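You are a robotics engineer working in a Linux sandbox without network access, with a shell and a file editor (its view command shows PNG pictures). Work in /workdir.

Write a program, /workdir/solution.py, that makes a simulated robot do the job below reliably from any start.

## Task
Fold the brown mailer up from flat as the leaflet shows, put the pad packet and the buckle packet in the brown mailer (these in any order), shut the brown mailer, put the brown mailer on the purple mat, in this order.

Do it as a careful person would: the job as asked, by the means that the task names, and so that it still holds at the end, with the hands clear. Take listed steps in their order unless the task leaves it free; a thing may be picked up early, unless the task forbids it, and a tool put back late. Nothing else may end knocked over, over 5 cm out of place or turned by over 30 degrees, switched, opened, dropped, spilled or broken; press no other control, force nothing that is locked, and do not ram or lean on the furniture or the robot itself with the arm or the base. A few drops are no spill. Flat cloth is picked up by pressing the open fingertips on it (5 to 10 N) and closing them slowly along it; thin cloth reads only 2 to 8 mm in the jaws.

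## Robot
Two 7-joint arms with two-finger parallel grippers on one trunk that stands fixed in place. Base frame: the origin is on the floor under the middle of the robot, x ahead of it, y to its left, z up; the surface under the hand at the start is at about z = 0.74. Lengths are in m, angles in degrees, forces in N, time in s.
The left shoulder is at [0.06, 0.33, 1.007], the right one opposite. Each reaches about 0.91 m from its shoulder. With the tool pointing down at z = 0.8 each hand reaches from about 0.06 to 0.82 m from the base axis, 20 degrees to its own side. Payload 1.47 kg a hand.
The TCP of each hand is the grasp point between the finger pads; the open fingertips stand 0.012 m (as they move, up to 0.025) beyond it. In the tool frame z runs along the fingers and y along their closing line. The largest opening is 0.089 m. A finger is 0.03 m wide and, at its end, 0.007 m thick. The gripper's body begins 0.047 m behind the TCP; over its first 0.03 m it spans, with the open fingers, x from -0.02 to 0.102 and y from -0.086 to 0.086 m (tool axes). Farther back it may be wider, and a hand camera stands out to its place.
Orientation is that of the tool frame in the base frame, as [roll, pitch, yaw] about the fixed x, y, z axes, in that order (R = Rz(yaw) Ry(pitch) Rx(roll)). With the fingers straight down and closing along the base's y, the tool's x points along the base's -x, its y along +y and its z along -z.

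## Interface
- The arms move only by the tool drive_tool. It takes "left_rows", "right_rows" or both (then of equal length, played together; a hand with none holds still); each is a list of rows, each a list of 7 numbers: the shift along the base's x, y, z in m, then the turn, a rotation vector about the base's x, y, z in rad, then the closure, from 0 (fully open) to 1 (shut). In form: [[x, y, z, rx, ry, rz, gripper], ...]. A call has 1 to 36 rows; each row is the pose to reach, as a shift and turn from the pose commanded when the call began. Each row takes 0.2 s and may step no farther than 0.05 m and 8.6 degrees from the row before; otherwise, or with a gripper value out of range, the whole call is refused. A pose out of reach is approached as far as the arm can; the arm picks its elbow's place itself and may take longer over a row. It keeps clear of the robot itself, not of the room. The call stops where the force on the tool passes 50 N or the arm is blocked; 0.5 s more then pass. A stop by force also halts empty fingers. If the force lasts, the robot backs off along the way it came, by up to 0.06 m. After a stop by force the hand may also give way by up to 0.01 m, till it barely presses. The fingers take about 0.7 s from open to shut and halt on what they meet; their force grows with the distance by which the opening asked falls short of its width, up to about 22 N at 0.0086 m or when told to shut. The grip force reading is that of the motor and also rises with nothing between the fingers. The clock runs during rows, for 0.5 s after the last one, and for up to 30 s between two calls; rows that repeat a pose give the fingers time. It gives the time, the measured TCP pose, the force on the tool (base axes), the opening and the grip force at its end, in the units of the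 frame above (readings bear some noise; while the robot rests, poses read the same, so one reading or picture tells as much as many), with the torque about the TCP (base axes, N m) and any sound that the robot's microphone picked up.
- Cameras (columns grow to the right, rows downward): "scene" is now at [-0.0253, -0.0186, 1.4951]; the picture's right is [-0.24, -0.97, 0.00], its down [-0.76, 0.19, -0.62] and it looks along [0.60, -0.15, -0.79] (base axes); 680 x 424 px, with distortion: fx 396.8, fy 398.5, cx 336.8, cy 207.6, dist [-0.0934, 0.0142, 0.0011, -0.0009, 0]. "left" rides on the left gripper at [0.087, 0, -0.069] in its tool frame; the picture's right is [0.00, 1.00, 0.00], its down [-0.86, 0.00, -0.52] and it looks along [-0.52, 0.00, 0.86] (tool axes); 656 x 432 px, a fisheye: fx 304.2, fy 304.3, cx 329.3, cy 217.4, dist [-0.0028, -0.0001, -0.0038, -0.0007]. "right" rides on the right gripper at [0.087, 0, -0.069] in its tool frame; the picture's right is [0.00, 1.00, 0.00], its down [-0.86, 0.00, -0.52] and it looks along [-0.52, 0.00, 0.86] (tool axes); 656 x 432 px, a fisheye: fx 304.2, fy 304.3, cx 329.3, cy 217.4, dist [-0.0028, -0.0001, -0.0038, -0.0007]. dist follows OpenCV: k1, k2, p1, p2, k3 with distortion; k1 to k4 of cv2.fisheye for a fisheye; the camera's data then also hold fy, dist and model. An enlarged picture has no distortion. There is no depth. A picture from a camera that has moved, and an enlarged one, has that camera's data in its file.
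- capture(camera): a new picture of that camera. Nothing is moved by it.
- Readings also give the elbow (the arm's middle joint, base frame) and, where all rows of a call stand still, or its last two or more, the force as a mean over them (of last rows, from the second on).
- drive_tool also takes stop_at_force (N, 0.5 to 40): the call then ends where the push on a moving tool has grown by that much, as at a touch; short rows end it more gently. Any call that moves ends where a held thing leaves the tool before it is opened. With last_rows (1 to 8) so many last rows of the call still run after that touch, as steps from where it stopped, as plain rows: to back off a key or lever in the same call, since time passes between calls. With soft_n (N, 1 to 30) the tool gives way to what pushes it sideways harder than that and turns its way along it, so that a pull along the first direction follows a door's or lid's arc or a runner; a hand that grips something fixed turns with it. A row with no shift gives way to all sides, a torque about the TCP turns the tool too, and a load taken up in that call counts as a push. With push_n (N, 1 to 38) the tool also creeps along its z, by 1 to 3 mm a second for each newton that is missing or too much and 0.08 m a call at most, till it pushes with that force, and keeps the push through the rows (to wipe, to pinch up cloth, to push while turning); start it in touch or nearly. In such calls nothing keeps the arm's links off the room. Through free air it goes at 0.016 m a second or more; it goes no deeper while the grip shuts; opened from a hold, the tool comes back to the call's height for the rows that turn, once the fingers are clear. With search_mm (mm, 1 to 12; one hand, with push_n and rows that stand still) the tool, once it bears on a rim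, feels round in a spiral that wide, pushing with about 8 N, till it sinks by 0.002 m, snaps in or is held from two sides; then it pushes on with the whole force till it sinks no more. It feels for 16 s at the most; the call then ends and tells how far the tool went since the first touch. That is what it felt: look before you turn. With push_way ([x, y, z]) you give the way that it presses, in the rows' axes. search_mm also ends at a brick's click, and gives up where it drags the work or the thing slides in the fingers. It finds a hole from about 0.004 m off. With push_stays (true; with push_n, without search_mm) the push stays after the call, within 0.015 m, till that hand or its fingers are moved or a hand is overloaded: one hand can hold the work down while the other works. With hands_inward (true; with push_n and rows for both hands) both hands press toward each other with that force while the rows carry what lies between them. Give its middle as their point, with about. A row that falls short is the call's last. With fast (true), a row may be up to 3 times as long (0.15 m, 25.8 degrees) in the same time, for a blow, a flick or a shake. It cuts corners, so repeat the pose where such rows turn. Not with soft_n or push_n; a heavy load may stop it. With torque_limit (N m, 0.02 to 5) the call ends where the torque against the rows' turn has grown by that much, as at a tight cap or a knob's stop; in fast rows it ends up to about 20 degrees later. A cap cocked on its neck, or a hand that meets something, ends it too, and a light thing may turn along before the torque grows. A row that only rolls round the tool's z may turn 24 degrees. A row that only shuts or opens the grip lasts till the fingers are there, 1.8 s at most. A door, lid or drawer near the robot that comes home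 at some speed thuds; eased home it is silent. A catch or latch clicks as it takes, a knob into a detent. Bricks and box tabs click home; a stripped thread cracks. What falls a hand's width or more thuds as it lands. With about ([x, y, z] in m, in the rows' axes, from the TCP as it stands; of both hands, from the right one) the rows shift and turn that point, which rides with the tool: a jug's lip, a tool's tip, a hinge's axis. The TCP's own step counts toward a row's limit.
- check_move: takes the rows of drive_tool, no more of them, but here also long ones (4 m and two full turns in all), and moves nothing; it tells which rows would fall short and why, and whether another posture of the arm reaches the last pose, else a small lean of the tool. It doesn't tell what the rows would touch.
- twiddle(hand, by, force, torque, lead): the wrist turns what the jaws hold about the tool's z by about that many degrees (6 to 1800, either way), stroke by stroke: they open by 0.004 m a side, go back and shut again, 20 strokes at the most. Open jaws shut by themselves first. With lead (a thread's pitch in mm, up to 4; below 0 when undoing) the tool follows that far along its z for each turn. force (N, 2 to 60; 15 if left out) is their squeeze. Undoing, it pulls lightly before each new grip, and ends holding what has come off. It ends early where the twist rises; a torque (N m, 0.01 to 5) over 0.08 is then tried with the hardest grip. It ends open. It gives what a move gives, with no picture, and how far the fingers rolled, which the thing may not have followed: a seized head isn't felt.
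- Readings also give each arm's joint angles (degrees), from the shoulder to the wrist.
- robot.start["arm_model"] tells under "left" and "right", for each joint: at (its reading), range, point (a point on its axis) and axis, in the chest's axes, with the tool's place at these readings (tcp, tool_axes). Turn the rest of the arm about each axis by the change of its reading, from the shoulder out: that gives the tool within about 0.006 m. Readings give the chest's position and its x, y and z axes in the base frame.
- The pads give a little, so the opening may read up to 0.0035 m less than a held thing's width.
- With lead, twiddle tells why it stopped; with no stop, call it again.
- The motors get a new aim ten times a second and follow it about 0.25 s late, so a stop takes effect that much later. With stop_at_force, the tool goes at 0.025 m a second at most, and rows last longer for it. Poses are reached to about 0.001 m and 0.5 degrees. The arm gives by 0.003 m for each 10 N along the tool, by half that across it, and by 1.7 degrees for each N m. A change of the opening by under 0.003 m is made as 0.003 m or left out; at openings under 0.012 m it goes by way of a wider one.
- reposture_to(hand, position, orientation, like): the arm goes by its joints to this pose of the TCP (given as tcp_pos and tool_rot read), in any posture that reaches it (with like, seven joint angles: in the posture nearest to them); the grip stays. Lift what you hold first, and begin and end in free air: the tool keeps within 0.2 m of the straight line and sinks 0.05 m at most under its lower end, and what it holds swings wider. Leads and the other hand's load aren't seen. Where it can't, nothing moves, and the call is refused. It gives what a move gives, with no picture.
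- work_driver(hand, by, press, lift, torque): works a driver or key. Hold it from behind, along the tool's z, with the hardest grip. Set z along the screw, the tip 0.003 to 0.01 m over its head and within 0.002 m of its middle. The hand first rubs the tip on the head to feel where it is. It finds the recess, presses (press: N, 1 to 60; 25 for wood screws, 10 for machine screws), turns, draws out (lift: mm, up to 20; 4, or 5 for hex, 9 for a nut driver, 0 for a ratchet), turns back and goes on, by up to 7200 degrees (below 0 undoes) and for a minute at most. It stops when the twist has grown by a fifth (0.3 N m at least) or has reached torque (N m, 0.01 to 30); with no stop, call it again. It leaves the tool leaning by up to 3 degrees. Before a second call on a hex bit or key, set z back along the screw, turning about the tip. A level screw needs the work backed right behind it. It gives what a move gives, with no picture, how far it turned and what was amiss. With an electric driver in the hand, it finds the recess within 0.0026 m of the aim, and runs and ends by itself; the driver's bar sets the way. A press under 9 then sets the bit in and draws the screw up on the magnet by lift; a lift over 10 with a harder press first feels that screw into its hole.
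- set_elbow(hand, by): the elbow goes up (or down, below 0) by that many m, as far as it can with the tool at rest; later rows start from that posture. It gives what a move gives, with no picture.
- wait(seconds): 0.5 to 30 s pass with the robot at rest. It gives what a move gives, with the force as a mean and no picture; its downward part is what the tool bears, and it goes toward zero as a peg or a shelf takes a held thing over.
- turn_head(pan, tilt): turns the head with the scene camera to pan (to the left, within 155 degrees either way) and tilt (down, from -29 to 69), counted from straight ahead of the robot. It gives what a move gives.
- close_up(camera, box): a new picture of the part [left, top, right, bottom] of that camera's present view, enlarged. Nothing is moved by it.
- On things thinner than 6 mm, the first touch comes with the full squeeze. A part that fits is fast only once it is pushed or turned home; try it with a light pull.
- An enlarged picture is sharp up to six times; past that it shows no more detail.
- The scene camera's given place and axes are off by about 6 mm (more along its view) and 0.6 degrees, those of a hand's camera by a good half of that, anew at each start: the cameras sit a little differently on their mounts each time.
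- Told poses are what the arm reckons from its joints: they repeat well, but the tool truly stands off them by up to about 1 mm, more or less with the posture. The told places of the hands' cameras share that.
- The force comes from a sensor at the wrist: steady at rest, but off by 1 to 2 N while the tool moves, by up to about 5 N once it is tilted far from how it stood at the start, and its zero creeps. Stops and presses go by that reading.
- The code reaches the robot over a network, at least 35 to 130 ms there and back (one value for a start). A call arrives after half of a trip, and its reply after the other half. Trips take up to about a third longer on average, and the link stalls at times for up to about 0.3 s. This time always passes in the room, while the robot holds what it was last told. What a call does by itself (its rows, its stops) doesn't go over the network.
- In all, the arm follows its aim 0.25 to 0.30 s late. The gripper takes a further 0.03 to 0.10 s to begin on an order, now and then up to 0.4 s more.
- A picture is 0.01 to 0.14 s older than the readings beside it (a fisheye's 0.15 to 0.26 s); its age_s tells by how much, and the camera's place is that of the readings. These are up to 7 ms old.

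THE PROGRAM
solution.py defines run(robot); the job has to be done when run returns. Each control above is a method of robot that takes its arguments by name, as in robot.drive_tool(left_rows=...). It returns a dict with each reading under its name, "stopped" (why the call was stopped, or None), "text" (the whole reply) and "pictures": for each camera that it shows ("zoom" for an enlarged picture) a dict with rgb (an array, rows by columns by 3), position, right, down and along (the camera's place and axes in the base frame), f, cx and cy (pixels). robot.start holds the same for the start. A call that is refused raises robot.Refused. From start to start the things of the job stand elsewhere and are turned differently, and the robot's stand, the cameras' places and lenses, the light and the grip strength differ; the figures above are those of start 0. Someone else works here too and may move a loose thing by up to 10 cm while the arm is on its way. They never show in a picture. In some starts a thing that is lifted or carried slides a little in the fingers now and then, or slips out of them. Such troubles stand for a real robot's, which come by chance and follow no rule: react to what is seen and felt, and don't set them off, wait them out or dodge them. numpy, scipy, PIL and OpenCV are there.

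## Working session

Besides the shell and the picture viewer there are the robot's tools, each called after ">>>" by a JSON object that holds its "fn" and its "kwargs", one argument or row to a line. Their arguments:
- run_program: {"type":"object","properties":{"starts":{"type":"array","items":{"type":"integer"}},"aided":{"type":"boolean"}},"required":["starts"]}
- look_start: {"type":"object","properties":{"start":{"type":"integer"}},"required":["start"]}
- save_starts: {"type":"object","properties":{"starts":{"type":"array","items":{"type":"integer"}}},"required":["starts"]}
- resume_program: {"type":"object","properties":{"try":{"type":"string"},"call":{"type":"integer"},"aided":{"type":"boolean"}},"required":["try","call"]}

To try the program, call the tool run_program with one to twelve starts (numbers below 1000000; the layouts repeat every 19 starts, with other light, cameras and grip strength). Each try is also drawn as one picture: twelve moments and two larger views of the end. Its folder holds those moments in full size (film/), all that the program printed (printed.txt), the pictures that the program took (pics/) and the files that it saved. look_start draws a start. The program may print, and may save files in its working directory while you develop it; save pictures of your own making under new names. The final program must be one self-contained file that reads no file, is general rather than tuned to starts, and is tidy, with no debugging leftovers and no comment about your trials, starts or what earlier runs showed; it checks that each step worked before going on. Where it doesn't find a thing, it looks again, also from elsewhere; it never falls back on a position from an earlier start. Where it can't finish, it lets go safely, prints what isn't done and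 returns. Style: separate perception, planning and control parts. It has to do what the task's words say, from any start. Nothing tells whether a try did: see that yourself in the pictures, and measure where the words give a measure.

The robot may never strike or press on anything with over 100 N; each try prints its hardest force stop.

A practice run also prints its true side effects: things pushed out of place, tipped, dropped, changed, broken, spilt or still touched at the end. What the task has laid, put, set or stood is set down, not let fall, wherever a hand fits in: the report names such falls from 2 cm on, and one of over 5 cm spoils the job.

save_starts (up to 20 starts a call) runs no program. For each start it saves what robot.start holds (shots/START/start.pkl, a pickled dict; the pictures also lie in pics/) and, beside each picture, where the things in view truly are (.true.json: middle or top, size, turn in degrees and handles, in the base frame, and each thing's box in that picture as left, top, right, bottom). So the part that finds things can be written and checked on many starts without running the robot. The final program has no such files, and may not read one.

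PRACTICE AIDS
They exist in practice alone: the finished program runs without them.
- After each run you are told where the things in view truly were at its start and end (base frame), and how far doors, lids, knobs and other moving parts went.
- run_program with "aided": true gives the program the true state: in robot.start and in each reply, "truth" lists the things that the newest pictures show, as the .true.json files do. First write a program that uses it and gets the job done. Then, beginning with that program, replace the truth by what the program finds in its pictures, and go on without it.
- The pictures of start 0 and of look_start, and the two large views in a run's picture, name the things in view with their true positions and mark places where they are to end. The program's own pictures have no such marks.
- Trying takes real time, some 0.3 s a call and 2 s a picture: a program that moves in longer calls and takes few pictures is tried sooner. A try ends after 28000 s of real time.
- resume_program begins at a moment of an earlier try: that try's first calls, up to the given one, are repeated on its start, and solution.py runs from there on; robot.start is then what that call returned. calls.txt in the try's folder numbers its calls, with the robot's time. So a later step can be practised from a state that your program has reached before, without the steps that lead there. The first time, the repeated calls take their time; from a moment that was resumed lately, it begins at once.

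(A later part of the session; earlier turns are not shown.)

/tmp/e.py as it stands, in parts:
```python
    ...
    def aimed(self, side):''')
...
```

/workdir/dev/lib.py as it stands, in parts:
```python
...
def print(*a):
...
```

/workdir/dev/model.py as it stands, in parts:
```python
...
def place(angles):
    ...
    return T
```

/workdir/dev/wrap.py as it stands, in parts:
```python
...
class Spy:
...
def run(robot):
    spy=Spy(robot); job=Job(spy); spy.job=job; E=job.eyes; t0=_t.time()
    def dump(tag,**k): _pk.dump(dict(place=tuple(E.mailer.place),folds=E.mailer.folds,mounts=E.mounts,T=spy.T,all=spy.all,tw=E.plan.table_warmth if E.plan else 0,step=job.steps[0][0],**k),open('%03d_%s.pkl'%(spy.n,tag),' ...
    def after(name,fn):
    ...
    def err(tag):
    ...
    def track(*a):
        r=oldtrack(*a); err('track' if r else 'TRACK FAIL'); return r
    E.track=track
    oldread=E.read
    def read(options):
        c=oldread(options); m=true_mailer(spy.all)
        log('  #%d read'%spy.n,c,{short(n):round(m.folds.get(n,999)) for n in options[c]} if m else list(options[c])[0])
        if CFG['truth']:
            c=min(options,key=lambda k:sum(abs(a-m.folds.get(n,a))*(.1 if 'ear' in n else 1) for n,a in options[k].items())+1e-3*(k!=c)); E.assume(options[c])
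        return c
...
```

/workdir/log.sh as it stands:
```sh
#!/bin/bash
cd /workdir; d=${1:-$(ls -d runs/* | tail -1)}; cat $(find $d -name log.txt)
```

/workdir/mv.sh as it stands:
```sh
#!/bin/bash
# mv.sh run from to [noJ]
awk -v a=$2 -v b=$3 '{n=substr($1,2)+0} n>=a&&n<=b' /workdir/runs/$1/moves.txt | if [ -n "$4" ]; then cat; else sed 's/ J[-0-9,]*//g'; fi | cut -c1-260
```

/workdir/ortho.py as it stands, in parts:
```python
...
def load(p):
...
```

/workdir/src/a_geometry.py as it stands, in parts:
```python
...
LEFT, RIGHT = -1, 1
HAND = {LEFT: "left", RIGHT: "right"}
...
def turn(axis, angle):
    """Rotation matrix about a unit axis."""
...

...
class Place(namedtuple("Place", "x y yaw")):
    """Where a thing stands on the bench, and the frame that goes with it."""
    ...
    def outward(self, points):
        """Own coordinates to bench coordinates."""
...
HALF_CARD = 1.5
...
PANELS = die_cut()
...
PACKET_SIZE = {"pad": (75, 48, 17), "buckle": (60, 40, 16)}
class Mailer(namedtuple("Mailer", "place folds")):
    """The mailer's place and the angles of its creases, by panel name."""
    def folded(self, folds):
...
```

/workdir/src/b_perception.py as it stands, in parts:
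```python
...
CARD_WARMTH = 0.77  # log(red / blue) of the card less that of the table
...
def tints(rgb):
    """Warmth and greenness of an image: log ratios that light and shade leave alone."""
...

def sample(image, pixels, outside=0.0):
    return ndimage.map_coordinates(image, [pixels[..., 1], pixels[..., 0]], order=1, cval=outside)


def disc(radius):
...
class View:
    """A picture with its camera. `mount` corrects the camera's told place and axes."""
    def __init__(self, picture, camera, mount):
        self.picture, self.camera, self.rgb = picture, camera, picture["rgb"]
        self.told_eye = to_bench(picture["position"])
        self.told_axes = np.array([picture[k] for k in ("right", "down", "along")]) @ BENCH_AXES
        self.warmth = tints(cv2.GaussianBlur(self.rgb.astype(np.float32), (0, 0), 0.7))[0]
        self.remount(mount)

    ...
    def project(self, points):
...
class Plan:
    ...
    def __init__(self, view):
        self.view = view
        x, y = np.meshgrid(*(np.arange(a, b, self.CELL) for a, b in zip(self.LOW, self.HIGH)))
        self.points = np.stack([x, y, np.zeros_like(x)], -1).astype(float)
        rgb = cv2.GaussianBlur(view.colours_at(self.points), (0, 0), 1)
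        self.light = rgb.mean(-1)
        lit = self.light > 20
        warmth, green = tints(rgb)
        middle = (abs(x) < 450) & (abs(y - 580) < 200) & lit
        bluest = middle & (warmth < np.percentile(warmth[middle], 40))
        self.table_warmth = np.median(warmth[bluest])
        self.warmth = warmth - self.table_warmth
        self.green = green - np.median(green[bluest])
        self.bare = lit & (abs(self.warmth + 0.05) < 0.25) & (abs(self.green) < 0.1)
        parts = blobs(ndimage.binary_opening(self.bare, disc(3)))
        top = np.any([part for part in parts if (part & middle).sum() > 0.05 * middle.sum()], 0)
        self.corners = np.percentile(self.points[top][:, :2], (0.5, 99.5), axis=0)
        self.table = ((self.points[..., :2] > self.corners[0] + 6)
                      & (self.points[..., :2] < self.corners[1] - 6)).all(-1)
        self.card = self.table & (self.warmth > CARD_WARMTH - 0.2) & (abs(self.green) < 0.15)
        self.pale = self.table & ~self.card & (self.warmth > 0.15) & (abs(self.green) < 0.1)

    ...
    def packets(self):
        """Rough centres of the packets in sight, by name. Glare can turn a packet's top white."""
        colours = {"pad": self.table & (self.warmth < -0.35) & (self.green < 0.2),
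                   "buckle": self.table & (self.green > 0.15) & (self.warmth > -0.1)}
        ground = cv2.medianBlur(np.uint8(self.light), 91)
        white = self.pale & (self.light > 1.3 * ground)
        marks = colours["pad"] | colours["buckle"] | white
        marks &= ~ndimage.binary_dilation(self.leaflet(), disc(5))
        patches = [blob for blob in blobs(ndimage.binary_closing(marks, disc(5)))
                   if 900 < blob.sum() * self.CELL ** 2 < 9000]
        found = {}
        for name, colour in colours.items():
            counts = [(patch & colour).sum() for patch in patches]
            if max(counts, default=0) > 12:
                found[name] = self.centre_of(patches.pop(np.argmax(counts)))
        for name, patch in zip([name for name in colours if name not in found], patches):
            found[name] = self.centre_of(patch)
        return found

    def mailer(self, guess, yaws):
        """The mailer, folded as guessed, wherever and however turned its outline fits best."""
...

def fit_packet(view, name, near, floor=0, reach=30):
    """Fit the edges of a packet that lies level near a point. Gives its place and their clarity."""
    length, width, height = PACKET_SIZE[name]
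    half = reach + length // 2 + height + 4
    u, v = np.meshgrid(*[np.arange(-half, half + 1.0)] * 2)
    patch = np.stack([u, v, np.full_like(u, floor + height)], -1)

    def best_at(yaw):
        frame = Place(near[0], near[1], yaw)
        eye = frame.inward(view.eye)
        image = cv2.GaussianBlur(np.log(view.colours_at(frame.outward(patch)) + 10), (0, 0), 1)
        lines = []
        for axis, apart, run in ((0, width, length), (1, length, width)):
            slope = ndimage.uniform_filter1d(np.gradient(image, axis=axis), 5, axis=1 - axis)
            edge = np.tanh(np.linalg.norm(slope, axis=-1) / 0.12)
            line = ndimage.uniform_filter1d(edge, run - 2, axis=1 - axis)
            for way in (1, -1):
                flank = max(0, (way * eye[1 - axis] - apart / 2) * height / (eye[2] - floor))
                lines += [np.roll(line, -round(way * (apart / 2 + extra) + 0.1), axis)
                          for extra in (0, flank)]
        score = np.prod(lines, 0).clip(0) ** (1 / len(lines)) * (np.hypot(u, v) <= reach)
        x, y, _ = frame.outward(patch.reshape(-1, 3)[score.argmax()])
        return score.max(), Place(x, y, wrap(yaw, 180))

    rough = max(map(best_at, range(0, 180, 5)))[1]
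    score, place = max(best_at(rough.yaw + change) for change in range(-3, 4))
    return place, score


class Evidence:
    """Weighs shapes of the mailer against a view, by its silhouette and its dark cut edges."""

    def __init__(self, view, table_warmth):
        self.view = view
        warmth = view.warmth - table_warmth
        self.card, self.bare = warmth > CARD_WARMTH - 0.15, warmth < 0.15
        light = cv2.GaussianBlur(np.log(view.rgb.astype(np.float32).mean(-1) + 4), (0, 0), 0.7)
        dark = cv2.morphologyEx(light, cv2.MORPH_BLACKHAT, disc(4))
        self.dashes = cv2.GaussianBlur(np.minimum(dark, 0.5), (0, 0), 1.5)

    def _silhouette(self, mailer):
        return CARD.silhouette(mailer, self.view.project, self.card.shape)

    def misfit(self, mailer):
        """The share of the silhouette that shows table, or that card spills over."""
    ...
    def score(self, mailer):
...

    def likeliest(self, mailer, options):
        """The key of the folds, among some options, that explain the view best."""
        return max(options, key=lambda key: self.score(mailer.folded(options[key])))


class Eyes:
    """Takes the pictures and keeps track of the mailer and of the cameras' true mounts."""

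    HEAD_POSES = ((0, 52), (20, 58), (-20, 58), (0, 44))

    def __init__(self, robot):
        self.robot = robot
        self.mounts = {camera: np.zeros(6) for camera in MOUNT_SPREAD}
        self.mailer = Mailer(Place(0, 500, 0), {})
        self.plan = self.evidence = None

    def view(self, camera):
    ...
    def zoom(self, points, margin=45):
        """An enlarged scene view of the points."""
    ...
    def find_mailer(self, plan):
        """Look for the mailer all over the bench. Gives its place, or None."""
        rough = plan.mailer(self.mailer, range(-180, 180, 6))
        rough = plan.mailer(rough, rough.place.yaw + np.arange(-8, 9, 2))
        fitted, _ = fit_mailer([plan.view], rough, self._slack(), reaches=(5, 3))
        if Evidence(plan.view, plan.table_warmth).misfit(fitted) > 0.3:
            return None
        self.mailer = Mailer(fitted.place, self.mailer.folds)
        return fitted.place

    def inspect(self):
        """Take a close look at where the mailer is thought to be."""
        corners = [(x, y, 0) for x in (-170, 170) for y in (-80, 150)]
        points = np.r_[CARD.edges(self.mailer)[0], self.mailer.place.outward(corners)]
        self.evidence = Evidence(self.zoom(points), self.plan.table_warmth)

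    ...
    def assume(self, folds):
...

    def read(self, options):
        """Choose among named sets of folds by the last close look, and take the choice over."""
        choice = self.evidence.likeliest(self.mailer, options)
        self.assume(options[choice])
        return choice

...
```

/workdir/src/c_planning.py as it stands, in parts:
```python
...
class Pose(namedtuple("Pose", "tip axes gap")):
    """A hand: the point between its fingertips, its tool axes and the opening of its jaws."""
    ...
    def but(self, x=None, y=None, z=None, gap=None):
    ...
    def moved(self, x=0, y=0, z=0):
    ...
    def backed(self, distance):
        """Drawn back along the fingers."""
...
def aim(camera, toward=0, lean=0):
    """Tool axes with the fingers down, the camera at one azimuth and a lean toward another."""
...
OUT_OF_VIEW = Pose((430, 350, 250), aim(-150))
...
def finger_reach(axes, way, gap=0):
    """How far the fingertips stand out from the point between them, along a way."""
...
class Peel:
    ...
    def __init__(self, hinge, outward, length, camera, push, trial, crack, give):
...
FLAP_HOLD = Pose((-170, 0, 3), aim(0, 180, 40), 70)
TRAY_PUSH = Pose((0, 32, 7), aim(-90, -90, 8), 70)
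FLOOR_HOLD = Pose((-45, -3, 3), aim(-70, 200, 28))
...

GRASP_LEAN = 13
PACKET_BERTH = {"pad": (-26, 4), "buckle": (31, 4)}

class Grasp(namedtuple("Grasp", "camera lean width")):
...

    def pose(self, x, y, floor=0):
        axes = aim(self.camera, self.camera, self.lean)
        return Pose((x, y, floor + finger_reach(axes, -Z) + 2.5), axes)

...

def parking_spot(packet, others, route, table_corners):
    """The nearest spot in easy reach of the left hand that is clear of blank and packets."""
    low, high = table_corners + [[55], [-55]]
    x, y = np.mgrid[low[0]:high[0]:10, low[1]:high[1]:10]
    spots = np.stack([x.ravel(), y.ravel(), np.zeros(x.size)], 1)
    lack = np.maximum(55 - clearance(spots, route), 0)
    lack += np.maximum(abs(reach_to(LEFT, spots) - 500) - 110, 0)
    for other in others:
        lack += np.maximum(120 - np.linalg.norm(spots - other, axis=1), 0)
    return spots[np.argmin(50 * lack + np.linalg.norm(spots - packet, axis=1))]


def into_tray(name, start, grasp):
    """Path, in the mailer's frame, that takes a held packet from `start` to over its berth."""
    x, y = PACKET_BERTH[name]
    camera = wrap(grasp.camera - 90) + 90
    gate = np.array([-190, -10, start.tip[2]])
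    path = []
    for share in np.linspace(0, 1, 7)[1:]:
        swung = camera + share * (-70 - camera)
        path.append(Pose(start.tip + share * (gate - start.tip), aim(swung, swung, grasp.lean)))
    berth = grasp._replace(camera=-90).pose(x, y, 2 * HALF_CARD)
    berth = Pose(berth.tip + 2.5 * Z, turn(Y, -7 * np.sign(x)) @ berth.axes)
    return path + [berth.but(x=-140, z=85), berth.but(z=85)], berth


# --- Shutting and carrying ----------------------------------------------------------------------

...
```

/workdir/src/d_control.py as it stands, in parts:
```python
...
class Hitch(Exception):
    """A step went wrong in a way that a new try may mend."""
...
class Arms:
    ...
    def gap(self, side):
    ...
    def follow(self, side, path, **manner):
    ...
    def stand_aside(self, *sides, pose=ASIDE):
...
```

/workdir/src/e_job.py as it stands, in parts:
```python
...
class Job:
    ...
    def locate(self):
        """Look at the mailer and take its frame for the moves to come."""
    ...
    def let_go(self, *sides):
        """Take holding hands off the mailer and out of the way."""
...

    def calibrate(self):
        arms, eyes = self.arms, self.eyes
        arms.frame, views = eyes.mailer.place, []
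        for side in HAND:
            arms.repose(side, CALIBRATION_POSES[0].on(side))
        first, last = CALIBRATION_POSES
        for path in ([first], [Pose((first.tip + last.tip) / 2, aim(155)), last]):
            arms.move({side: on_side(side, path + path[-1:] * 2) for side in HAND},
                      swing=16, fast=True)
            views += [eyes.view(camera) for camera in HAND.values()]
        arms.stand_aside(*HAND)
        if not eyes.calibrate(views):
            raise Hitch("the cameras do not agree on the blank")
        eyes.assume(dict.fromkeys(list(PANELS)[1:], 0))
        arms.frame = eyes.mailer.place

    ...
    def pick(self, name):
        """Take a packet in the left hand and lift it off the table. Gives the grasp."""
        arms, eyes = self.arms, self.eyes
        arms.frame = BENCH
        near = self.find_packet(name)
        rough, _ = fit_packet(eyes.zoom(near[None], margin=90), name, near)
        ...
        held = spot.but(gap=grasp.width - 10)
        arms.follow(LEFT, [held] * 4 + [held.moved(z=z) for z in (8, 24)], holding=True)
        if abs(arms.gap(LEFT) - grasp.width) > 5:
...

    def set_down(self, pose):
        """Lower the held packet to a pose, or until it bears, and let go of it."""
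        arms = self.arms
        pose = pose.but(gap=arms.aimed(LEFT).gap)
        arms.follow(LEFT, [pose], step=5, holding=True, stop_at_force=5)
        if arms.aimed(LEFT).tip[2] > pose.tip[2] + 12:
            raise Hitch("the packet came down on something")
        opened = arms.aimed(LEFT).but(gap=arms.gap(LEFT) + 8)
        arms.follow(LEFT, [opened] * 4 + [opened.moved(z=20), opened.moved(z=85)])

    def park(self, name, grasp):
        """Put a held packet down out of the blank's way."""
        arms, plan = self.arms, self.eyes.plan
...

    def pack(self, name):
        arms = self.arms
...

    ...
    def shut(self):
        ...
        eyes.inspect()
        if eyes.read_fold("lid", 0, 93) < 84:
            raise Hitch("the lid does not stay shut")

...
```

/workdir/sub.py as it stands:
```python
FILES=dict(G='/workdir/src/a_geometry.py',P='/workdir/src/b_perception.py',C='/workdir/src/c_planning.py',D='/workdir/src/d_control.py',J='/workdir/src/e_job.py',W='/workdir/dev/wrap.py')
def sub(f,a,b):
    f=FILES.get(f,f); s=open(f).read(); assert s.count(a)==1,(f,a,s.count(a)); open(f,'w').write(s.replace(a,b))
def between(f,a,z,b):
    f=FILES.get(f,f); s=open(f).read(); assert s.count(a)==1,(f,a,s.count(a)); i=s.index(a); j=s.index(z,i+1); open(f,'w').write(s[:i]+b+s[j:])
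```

```bash
cd /workdir && python3 - <<'E'
from sub import *
sub('C','TRAY_PUSH = Pose((0, 32, 7), aim(-90, -90, 8), 70)','TRAY_PUSH = Pose((0, 33, 10), aim(-90, -90, 18), 70)')
sub('C','PACKET_BERTH = {"pad": (-26, 4), "buckle": (31, 4)}','PACKET_BERTH = {"pad": (-26, 4, 7), "buckle": (39, 4, -13)}  # x, y, tilt from the side wall')
sub('C','''    x, y = PACKET_BERTH[name]
''','''    x, y, tilt = PACKET_BERTH[name]
''')
sub('C','''    berth = grasp._replace(camera=-90).pose(x, y, 2 * HALF_CARD)
    berth = Pose(berth.tip + 2.5 * Z, turn(Y, -7 * np.sign(x)) @ berth.axes)
    return path + [berth.but(x=-140, z=85), berth.but(z=85)], berth''','''    axes = turn(Y, tilt) @ aim(-90, -90, grasp.lean)
    berth = Pose((x, y, 2 * HALF_CARD + finger_reach(axes, -Z, grasp.width + 8) + 1.5), axes)
    return path + [berth.but(x=-140, z=88), berth.but(z=88)], berth''')
sub('C','''    def pose(self, x, y, floor=0):''','''    def pose(self, x, y):''')
sub('C','floor + finger_reach(axes, -Z) + 2.5','finger_reach(axes, -Z) + 2.5')
sub('P','def fit_packet(view, name, near, floor=0, reach=30):','def fit_packet(view, name, near, reach=30):')
sub('P','np.full_like(u, floor + height)','np.full_like(u, height)')
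sub('P','(eye[2] - floor)','eye[2]')
sub('P','''def sample(image''','''def packet_colours(warmth, green):
    """Where each packet's colour shows, given tints less those of the table."""
    return {"pad": (warmth < -0.35) & (green < 0.2), "buckle": (green > 0.15) & (warmth > -0.1)}


def sample(image''')
sub('P','''        self.table_warmth = np.median(warmth[bluest])
        self.warmth = warmth - self.table_warmth
        self.green = green - np.median(green[bluest])
''','''        self.table_tints = np.median(warmth[bluest]), np.median(green[bluest])
        self.warmth, self.green = warmth - self.table_tints[0], green - self.table_tints[1]
''')
sub('P','''        colours = {"pad": self.table & (self.warmth < -0.35) & (self.green < 0.2),
                   "buckle": self.table & (self.green > 0.15) & (self.warmth > -0.1)}
''','''        colours = packet_colours(self.warmth, self.green)
''')
sub('P','''marks = colours["pad"] | colours["buckle"] | white
''','''marks = self.table & (colours["pad"] | colours["buckle"] | white)
''')
sub('P','''    def __init__(self, view, table_warmth):
        self.view = view
        warmth = view.warmth - table_warmth
        self.card, self.bare = warmth > CARD_WARMTH - 0.15, warmth < 0.15
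''','''    def __init__(self, view, table_tints):
        self.view = view
        warmth, green = view.warmth - table_tints[0], view.green - table_tints[1]
        self.colours = {name: ndimage.binary_opening(mask, disc(2))
                        for name, mask in packet_colours(warmth, green).items()}
        self.card = warmth > CARD_WARMTH - 0.15
        self.bare = (warmth < 0.15) & ~ndimage.binary_dilation(self.colours["pad"], disc(8))
''')
sub('P','self.warmth = tints(cv2.GaussianBlur(self.rgb.astype(np.float32), (0, 0), 0.7))[0]','self.warmth, self.green = tints(cv2.GaussianBlur(self.rgb.astype(np.float32), (0, 0), 0.7))')
sub('P','Evidence(plan.view, plan.table_warmth)','Evidence(plan.view, plan.table_tints)')
sub('P','self.plan.table_warmth)','self.plan.table_tints)')
sub('P','''    def likeliest(self''','''    def holds(self, mailer, name):
        """Whether a packet shows in the tray's opening, and next to none of it on the rim."""
        corners = [(x, y, 58) for x, y in PANELS["floor"].outline]
        opening = np.zeros(self.card.shape, np.uint8)
        cv2.fillPoly(opening, [np.int32(self.view.project(mailer.place.outward(corners)))], 1)
        inside, beside = (self.colours[name][part].sum()
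                          for part in (opening > 0, cv2.dilate(opening, disc(12)) > opening))
        return inside > max(0.005 * opening.sum(), 10 * beside)

    def likeliest(self''')
sub('W','tw=E.plan.table_warmth','tw=E.plan.table_tints')
between('J','    def set_down(self, pose):','    def park','''    def set_down(self, pose):
        """Lower the held packet to a pose and let go. Tells whether it got far enough down."""
        arms, start = self.arms, self.arms.aimed(LEFT)
        arms.follow(LEFT, [pose.but(gap=start.gap)], step=5, holding=True, stop_at_force=5)
        if arms.aimed(LEFT).tip[2] > pose.tip[2] + 28:
            arms.follow(LEFT, [start], holding=True)
            return False
        opened = arms.aimed(LEFT).but(gap=arms.gap(LEFT) + 8)
        arms.follow(LEFT, [opened] * 4 + [opened.backed(20), opened.backed(20).moved(z=65)])
        return True

''')
between('J','    def pack(self, name):','    # --- Shutting','''    def is_packed(self, name):
        self.arms.stand_aside(LEFT, pose=OUT_OF_VIEW)
        self.locate()
        return self.eyes.evidence.holds(self.eyes.mailer, name)

    def pack(self, name):
        arms = self.arms
        self.let_go(*HAND)
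        if self.is_packed(name):
            return
        grasp = self.pick(name)
        if grasp.lean != GRASP_LEAN or grasp.width != PACKET_SIZE[name][1]:
            self.park(name, grasp)
            grasp = self.pick(name)
        self.locate()
        start = arms.aimed(LEFT)
        path, berth = into_tray(name, start, grasp)
        path = [start] + [pose.but(gap=start.gap) for pose in path]
        arms.follow(LEFT, path, step=25, holding=True)
        if self.set_down(berth):
            arms.follow(LEFT, [arms.aimed(LEFT).but(-170, -10, 120)])
        else:
            arms.follow(LEFT, path[::-1], step=25, holding=True)
            self.set_down(start.moved(z=-CARRYING_HEIGHT))
        if not self.is_packed(name):
            raise Hitch(f"the {name} packet is not in the mailer")

''')
sub('J','''        arms.follow(LEFT, [held] * 4 + [held.moved(z=z) for z in (8, 24)], holding=True)''','''        arms.follow(LEFT, [held.moved(z=z) for z in (0, 0, 0, 0, 8, CARRYING_HEIGHT)], holding=True)''')
sub('C','GRASP_LEAN = 13\n','GRASP_LEAN, CARRYING_HEIGHT = 13, 24\n')
E
./mk "truth=True,tries=1" 057 "left wing"
```

```text
resume at call 216
```

>>> {"fn": "resume_program", "kwargs": {
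  "try": "057_start10",
  "call": 284,
  "aided": true
}}

```text
start 10: the program ran to its end; ended at 566 s after 4 calls; force stops 0; side effects: spares box left side is still touched; spares box left inner is still touched; picture: runs/058_start10/film.png
truly, at the start (base frame, m): brown mailer middle [0.483, 0.019, 0.741], turned -103.0 degrees; pad packet middle [0.728, 0.32, 0.748], turned -75.0 degrees; brown mailer inside top [0.486, 0.018, 0.743], turned -103.0 degrees; buckle packet middle [0.71, 0.427, 0.748], turned -177.0 degrees; purple mat top [0.57, -0.35, 0.742], turned -90.0 degrees; brown mailer right wall top middle [0.449, -0.126, 0.741], turned to -0.0 degrees (shut 90.0, open 0.0); brown mailer right outer wall middle [0.456, -0.095, 0.741], turned to -0.0 degrees (shut 90.0, open 0.0); brown mailer right inner wall middle [0.441, -0.156, 0.741], turned to -0.0 degrees (shut 90.0, open 0.0); brown mailer right front ear middle [0.382, -0.068, 0.741], turned to -0.0 degrees (shut 90.0, open 0.0); brown mailer right back ear middle [0.535, -0.104, 0.741], turned to 0.0 degrees (shut 90.0, open 0.0); brown mailer front wall middle [0.405, 0.037, 0.741], turned to 0.0 degrees (shut 90.0, open 0.0); brown mailer back wall middle [0.561, 0.0, 0.741], turned to -0.0 degrees (shut 90.0, open 0.0); brown mailer right lid wing middle [0.615, -0.113, 0.741], turned to 0.0 degrees (shut 90.0, open 0.0); lamp box middle [0.46, 0.771, 0.761], turned -3.0 degrees; brown mailer lid middle [0.637, -0.017, 0.741], turned to -0.0 degrees (shut 90.0, open 0.0); pad box middle [0.46, 0.859, 0.756], turned -2.0 degrees
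truly, at the end (base frame, m): brown mailer middle [0.429, 0.397, 0.959], turned -30.0 degrees; pad packet middle [0.413, 0.423, 0.963], turned -120.0 degrees; brown mailer inside top [0.431, 0.4, 0.958], turned -30.0 degrees; purple mat top [0.57, -0.35, 0.742], turned -90.0 degrees; brown mailer left wall top middle [0.366, 0.457, 1.012], turned to 93.6 degrees (shut 90.0, open 0.0); brown mailer left inner wall middle [0.363, 0.447, 0.986], turned to 86.9 degrees (shut 90.0, open 0.0); brown mailer left outer wall middle [0.357, 0.45, 0.986], turned to 89.6 degrees (shut 90.0, open 0.0); brown mailer front wall middle [0.41, 0.364, 1.004], turned to 89.6 degrees (shut 90.0, open 0.0); brown mailer left lid wing middle [0.389, 0.522, 1.039], turned to 1.1 degrees (shut 90.0, open 0.0); brown mailer back wall middle [0.458, 0.447, 0.966], turned to 89.7 degrees (shut 90.0, open 0.0); brown mailer lid middle [0.474, 0.474, 1.037], turned to -1.4 degrees (shut 90.0, open 0.0); brown mailer tuck flap middle [0.475, 0.475, 1.1], turned to 71.3 degrees (shut 90.0, open 0.0); brown mailer right inner wall middle [0.505, 0.365, 0.985], turned to 86.8 degrees (shut 90.0, open 0.0); brown mailer right wall top middle [0.514, 0.372, 1.01], turned to 92.4 degrees (shut 90.0, open 0.0); brown mailer right outer wall middle [0.511, 0.362, 0.984], turned to 89.5 degrees (shut 90.0, open 0.0); brown mailer right back ear middle [0.521, 0.386, 0.972], turned to 89.4 degrees (shut 90.0, open 0.0)
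truly, parts that move: brown mailer right wall top turns from 90 (shut) to 0 (open) degrees: -0 at the start, -0 to 92.7 on the way, 92.4 at the end; brown mailer right outer wall turns from 90 (shut) to 0 (open) degrees: -0 at the start, -0 to 89.5 on the way, 89.5 at the end; brown mailer right inner wall turns from 90 (shut) to 0 (open) degrees: -0 at the start, -0 to 86.8 on the way, 86.8 at the end; brown mailer right front ear turns from 90 (shut) to 0 (open) degrees: -0 at the start, -0 to -0 on the way, -0 at the end; brown mailer right back ear turns from 90 (shut) to 0 (open) degrees: 0 at the start, 0 to 89.4 on the way, 89.4 at the end; brown mailer front wall turns from 90 (shut) to 0 (open) degrees: 0 at the start, 0 to 89.6 on the way, 89.6 at the end; brown mailer back wall turns from 90 (shut) to 0 (open) degrees: -0 at the start, -0 to 89.7 on the way, 89.7 at the end; brown mailer right lid wing turns from 90 (shut) to 0 (open) degrees: 0 at the start, -7.3 to 150.9 on the way, 86.9 at the end
```

```bash
cd /workdir; ./log.sh ; d=$(ls runs | tail -1); echo 284 > runs/$d/base; ./mv.sh $d 3 200 | grep -v "stand_aside.*| $"
```

```text
#1 t=0 real=1 put the buckle packet in
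  #3 TRACK FAIL err 398.1,34.3,-63.2
  #3 HITCH it found no way there; nothing moved
GIVEUP it found no way there; nothing moved
```

```bash
cd /workdir && python3 - <<'E'
from sub import *
sub('/workdir/mk','''grep "$3" runs''','''grep "'what': '[a-z ]*$3" runs''')
E
./mk "truth=True,tries=1" 057 "left wing"
```

```text
resume at call 284
```

>>> {"fn": "resume_program", "kwargs": {
  "try": "057_start10",
  "call": 284,
  "aided": true
}}

```text
start 10: the program ran to its end; ended at 659 s after 44 calls; force stops 0; side effects: none; picture: runs/059_start10/film.png
truly, at the start (base frame, m): brown mailer middle [0.483, 0.019, 0.741], turned -103.0 degrees; pad packet middle [0.728, 0.32, 0.748], turned -75.0 degrees; brown mailer inside top [0.486, 0.018, 0.743], turned -103.0 degrees; buckle packet middle [0.71, 0.427, 0.748], turned -177.0 degrees; purple mat top [0.57, -0.35, 0.742], turned -90.0 degrees; brown mailer right wall top middle [0.449, -0.126, 0.741], turned to -0.0 degrees (shut 90.0, open 0.0); brown mailer right outer wall middle [0.456, -0.095, 0.741], turned to -0.0 degrees (shut 90.0, open 0.0); brown mailer right inner wall middle [0.441, -0.156, 0.741], turned to -0.0 degrees (shut 90.0, open 0.0); brown mailer right front ear middle [0.382, -0.068, 0.741], turned to -0.0 degrees (shut 90.0, open 0.0); brown mailer right back ear middle [0.535, -0.104, 0.741], turned to 0.0 degrees (shut 90.0, open 0.0); brown mailer front wall middle [0.405, 0.037, 0.741], turned to 0.0 degrees (shut 90.0, open 0.0); brown mailer back wall middle [0.561, 0.0, 0.741], turned to -0.0 degrees (shut 90.0, open 0.0); brown mailer right lid wing middle [0.615, -0.113, 0.741], turned to 0.0 degrees (shut 90.0, open 0.0); lamp box middle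 [0.46, 0.771, 0.761], turned -3.0 degrees; brown mailer lid middle [0.637, -0.017, 0.741], turned to -0.0 degrees (shut 90.0, open 0.0); pad box middle [0.46, 0.859, 0.756], turned -2.0 degrees
truly, at the end (base frame, m): brown mailer middle [0.575, -0.351, 0.743], turned -89.0 degrees; brown mailer front wall middle [0.523, -0.351, 0.772], turned to 89.3 degrees (shut 90.0, open 0.0); brown mailer tuck flap middle [0.526, -0.351, 0.771], turned to 88.3 degrees (shut 90.0, open 0.0); brown mailer right wall top middle [0.576, -0.436, 0.8], turned to 90.8 degrees (shut 90.0, open 0.0); brown mailer right front ear middle [0.547, -0.436, 0.771], turned to 89.7 degrees (shut 90.0, open 0.0); brown mailer lid middle [0.576, -0.351, 0.798], turned to 91.2 degrees (shut 90.0, open 0.0); brown mailer right lid wing middle [0.577, -0.428, 0.778], turned to 88.9 degrees (shut 90.0, open 0.0); brown mailer right inner wall middle [0.576, -0.432, 0.773], turned to 88.5 degrees (shut 90.0, open 0.0); brown mailer right outer wall middle [0.576, -0.439, 0.772], turned to 89.5 degrees (shut 90.0, open 0.0); brown mailer left wall top middle [0.574, -0.265, 0.8], turned to 92.0 degrees (shut 90.0, open 0.0); brown mailer left front ear middle [0.545, -0.266, 0.771], turned to 90.0 degrees (shut 90.0, open 0.0); brown mailer left lid wing middle [0.575, -0.273, 0.778], turned to 89.1 degrees (shut 90.0, open 0.0); brown mailer left inner wall middle [0.574, -0.269, 0.773], turned to 87.3 degrees (shut 90.0, open 0.0); brown mailer left outer wall middle [0.574, -0.262, 0.772], turned to 89.5 degrees (shut 90.0, open 0.0); brown mailer back wall middle [0.626, -0.35, 0.772], turned to 91.1 degrees (shut 90.0, open 0.0); lamp box middle [0.46, 0.771, 0.761], turned -3.0 degrees
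truly, parts that move: brown mailer right wall top turns from 90 (shut) to 0 (open) degrees: -0 at the start, -0 to 92.4 on the way, 90.8 at the end; brown mailer right outer wall turns from 90 (shut) to 0 (open) degrees: -0 at the start, -0 to 90.4 on the way, 89.5 at the end; brown mailer right inner wall turns from 90 (shut) to 0 (open) degrees: -0 at the start, -0 to 88.5 on the way, 88.5 at the end; brown mailer right front ear turns from 90 (shut) to 0 (open) degrees: -0 at the start, -0 to 90.2 on the way, 89.7 at the end; brown mailer right back ear turns from 90 (shut) to 0 (open) degrees: 0 at the start, 0 to 0 on the way, 0 at the end; brown mailer front wall turns from 90 (shut) to 0 (open) degrees: 0 at the start, 0 to 89.6 on the way, 89.3 at the end; brown mailer back wall turns from 90 (shut) to 0 (open) degrees: -0 at the start, -0 to 91.3 on the way, 91.1 at the end; brown mailer right lid wing turns from 90 (shut) to 0 (open) degrees: 0 at the start, 0 to 89 on the way, 88.9 at the end
```

```bash
cd /workdir; ./log.sh ; d=$(ls runs | tail -1); echo 284 > runs/$d/base; ./mv.sh $d 3 200 | grep -v "stand_aside.*| $"
```

```text
#1 t=0 real=2 fold the left wing
  #6 track err 0.2,-0.7,0.0
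  #8 track err 0.3,-0.7,0.3
  #14 read 88 {'LWg': 89}
#14 t=596 real=75 shut the lid
  #19 track err 0.8,-0.7,0.5
  #30 read 78 {'lid': 91}
#30 t=633 real=143 put the mailer on the mat
  #35 track err 0.6,-0.8,0.2
  #43 track err 1.4,2.7,0.1
#44 t=659 real=190 END
#3 let_go<hold_wall l -169.7,-64.0,119.9 g30.4 F-0.4,-0.2,0.6 | RC=92
#4 repose<stand_aside l -256.7,-36.8,170.2 g30.4 F0.1,-0.2,0.3 | RW=90 RL=87 RFE=89
#5 repose<hold_wall r 164.6,-45.8,116.4 g0.0 F0.0,0.3,0.5 | 
#7 hold_wall<fold_wing r 84.2,-17.6,26.0 g9.6 F2.4,-2.5,10.9 | 
#9 repose<fold_wing l -184.6,19.8,130.2 g30.4 F-0.9,-0.3,0.1 | 
#10 crease<fold_wing l -43.4,31.9,111.9 g0.0 F-1.1,-0.6,0.0 | lid=-3 LWg=154
#11 wait<crease  |  box 6.8,468.3,-2.9 pad -20.0,473.0,-93.0 z13 t1
#12 crease<fold_wing l -173.5,1.2,132.3 g0.0 F-0.3,0.2,0.6 | lid=-1 LWg=89
#15 let_go<shut r 83.2,-48.8,105.1 g29.5 F0.2,0.4,0.4 | 
#16 let_go<shut r 169.6,-64.0,120.3 g29.5 F0.2,0.4,0.1 | 
#18 repose<shut r 175.1,-9.8,114.2 g29.5 F0.4,0.8,0.3 | 
#20 shut r 94.0,0.7,52.7 g21.1 F1.0,0.4,9.1 | 
#21 repose<shut l -170.2,0.4,200.8 g0.0 F-0.5,-0.1,0.1 | 
#22 shut l -40.4,42.0,219.7 g46.8 F-0.5,-0.1,-0.1 | 
#23 shut l -40.4,-31.5,61.3 g48.0 F-1.5,1.2,6.4 | lid=91 tuck=88 RWg=89 box 7.0,466.6,-2.2 pad -20.0,471.0,-92.0 z11 t0
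#24 wait<shut  | 
#25 shut l -170.0,-32.6,129.9 g47.5 F-0.3,-0.3,0.1 | back=91
#27 lift<let_go r 93.9,0.2,85.1 g20.4 F0.3,0.8,0.3 | 
#28 let_go<shut r 169.9,-14.1,120.0 g20.4 F0.3,1.0,0.4 | 
#33 repose<dispatch l -141.3,0.2,95.7 g47.5 F-0.2,-0.4,0.1 | 
#34 repose<dispatch r 143.2,0.1,95.8 g20.4 F0.3,0.4,0.5 | 
#36 dispatch l -113.7,0.2,35.0 g0.0 F-0.2,-0.1,0.4 r 114.6,0.3,35.6 g56.4 F0.3,0.6,0.5 | 
#37 dispatch l -100.8,1.1,34.9 g0.0 F-7.9,0.0,0.5 r 102.2,1.0,35.5 g56.4 F7.4,-0.8,2.6 | RL=88 buc 40.0,471.0,89.0 z11 t0
#38 dispatch l -101.0,1.0,47.9 g0.0 F-7.8,0.2,-0.1 r 102.6,0.7,48.6 g56.4 F7.9,-0.1,0.0 | 
#39 dispatch l 252.0,576.0,48.3 g0.0 F-6.3,-0.1,-0.1 r 453.6,574.3,49.5 g56.4 F6.1,0.3,0.4 | RC=91 box 350.3,576.7,-0.4 pad 323.0,580.0,-90.0 z26 t0 buc 384.0,580.0,91.0 z25 t0
#40 dispatch l -125.1,-0.5,135.9 g0.0 F-0.4,0.0,0.3 r 128.7,-0.3,136.1 g56.4 F0.4,0.2,0.4 |  box 350.7,575.0,0.7 pad 323.0,578.0,-89.0 z13 t0
```

```bash
cd /workdir; python3 - <<'E'
from sub import *
between('P','    def __init__(self, view, table_tints):','        self.colours = ','''    def __init__(self, view, mailer):
        self.view = view
        inside = self._silhouette(mailer)
        around = (cv2.dilate(inside, disc(45)) > inside) & (view.rgb.max(-1) > 70)
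        table = around & (view.warmth <= np.median(view.warmth[around]))
        warmth, green = (tint - np.median(tint[table]) for tint in (view.warmth, view.green))
''')
sub('P','self.view.project, self.card.shape)','self.view.project, self.view.warmth.shape)')
sub('P','Evidence(plan.view, plan.table_tints)','Evidence(plan.view, fitted)')
sub('P','Evidence(self.zoom(points), self.plan.table_tints)','Evidence(self.zoom(points), self.mailer)')
sub('P','''        self.table_tints = np.median(warmth[bluest]), np.median(green[bluest])
        self.warmth, self.green = warmth - self.table_tints[0], green - self.table_tints[1]
''','''        self.warmth, self.green = (tint - np.median(tint[bluest]) for tint in (warmth, green))
''')
between('P','''
    def likeliest(self''','\n\nclass Eyes','')
between('P','    def read(self, options):','    def calibrate','''    def read(self, options, cameras=()):
        """Choose among named sets of folds by the last close look and by any further cameras."""
        looks = [self.evidence] + [Evidence(self.view(camera), self.mailer) for camera in cameras]
        choice = max(options, key=lambda key: sum(look.score(self.mailer.folded(options[key]))
                                                  for look in looks))
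        self.assume(options[choice])
        return choice

    def read_fold(self, name, low, high, step, cameras=()):
        return self.read({angle: {name: angle} for angle in range(low, high + 1, step)}, cameras)

''')
sub('J','eyes.read_fold("lid", 0, 93)','eyes.read_fold("lid", 0, 92, 2, HAND.values())')
sub('W','tw=E.plan.table_tints if E.plan else 0,','')
sub('W','''def read(options):
        c=oldread(options)''','''def read(options,*a):
        c=oldread(options,*a)''')
sub('W',"err('track' if r else 'TRACK FAIL')","err(('track' if r else 'TRACK FAIL')+' %.3f'%E.evidence.misfit(E.mailer))")
E
cat > /tmp/v.py <<'E'
exec(open('dev/per.py').read())
for f in sorted(glob.glob('runs/05[5679]_*/*zoom.pkl'))[::3]:
    d=pickle.load(open(f,'rb')); v=View(d['pic'],'scene',d['mounts']['scene']); m=Mailer(Place(*d['place']),d['folds'])
    if d['pic']['f']>1500: continue
    e=Evidence(v,m); print(f[5:-9],'%.3f'%e.misfit(m),int(e.holds(m,'pad')),int(e.holds(m,'buckle')),end=' | ')
E
python3 /tmp/v.py; ./mk "truth=True,tries=2"
```

```text
055_start0/058 0.003 0 0 | 055_start0/084 0.024 0 0 | 055_start0/117 0.095 0 0 | 055_start0/132 0.007 0 0 | 055_start0/157 0.033 0 0 | 055_start0/175 0.048 0 0 | 055_start0/181 0.018 0 0 | 055_start0/200 0.118 0 0 | 055_start0/205 0.008 0 0 | 055_start10/024 0.004 0 0 | 055_start10/050 0.194 0 0 | 055_start10/083 0.196 0 0 | 055_start10/099 0.063 0 0 | 055_start10/117 0.020 0 0 | 055_start10/127 0.008 0 0 | 055_start8/060 0.008 0 0 | 055_start8/086 0.182 0 0 | 055_start8/118 0.243 0 0 | 055_start9/041 0.012 0 0 | 055_start9/060 0.014 0 0 | 055_start9/086 0.021 0 0 | 055_start9/118 0.106 0 0 | 056_start10/003 0.008 0 0 | 056_start10/039 0.065 0 0 | 056_start10/057 0.021 0 0 | 056_start10/080 0.004 0 0 | 057_start10/033 0.008 0 1 | 057_start10/051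 0.051 1 1 | 057_start10/062 0.148 1 1 | 057_start10/074 0.015 1 1 | 059_start10/014 0.073 1 1 | 059_start10/035 0.009 0 0 | 
```

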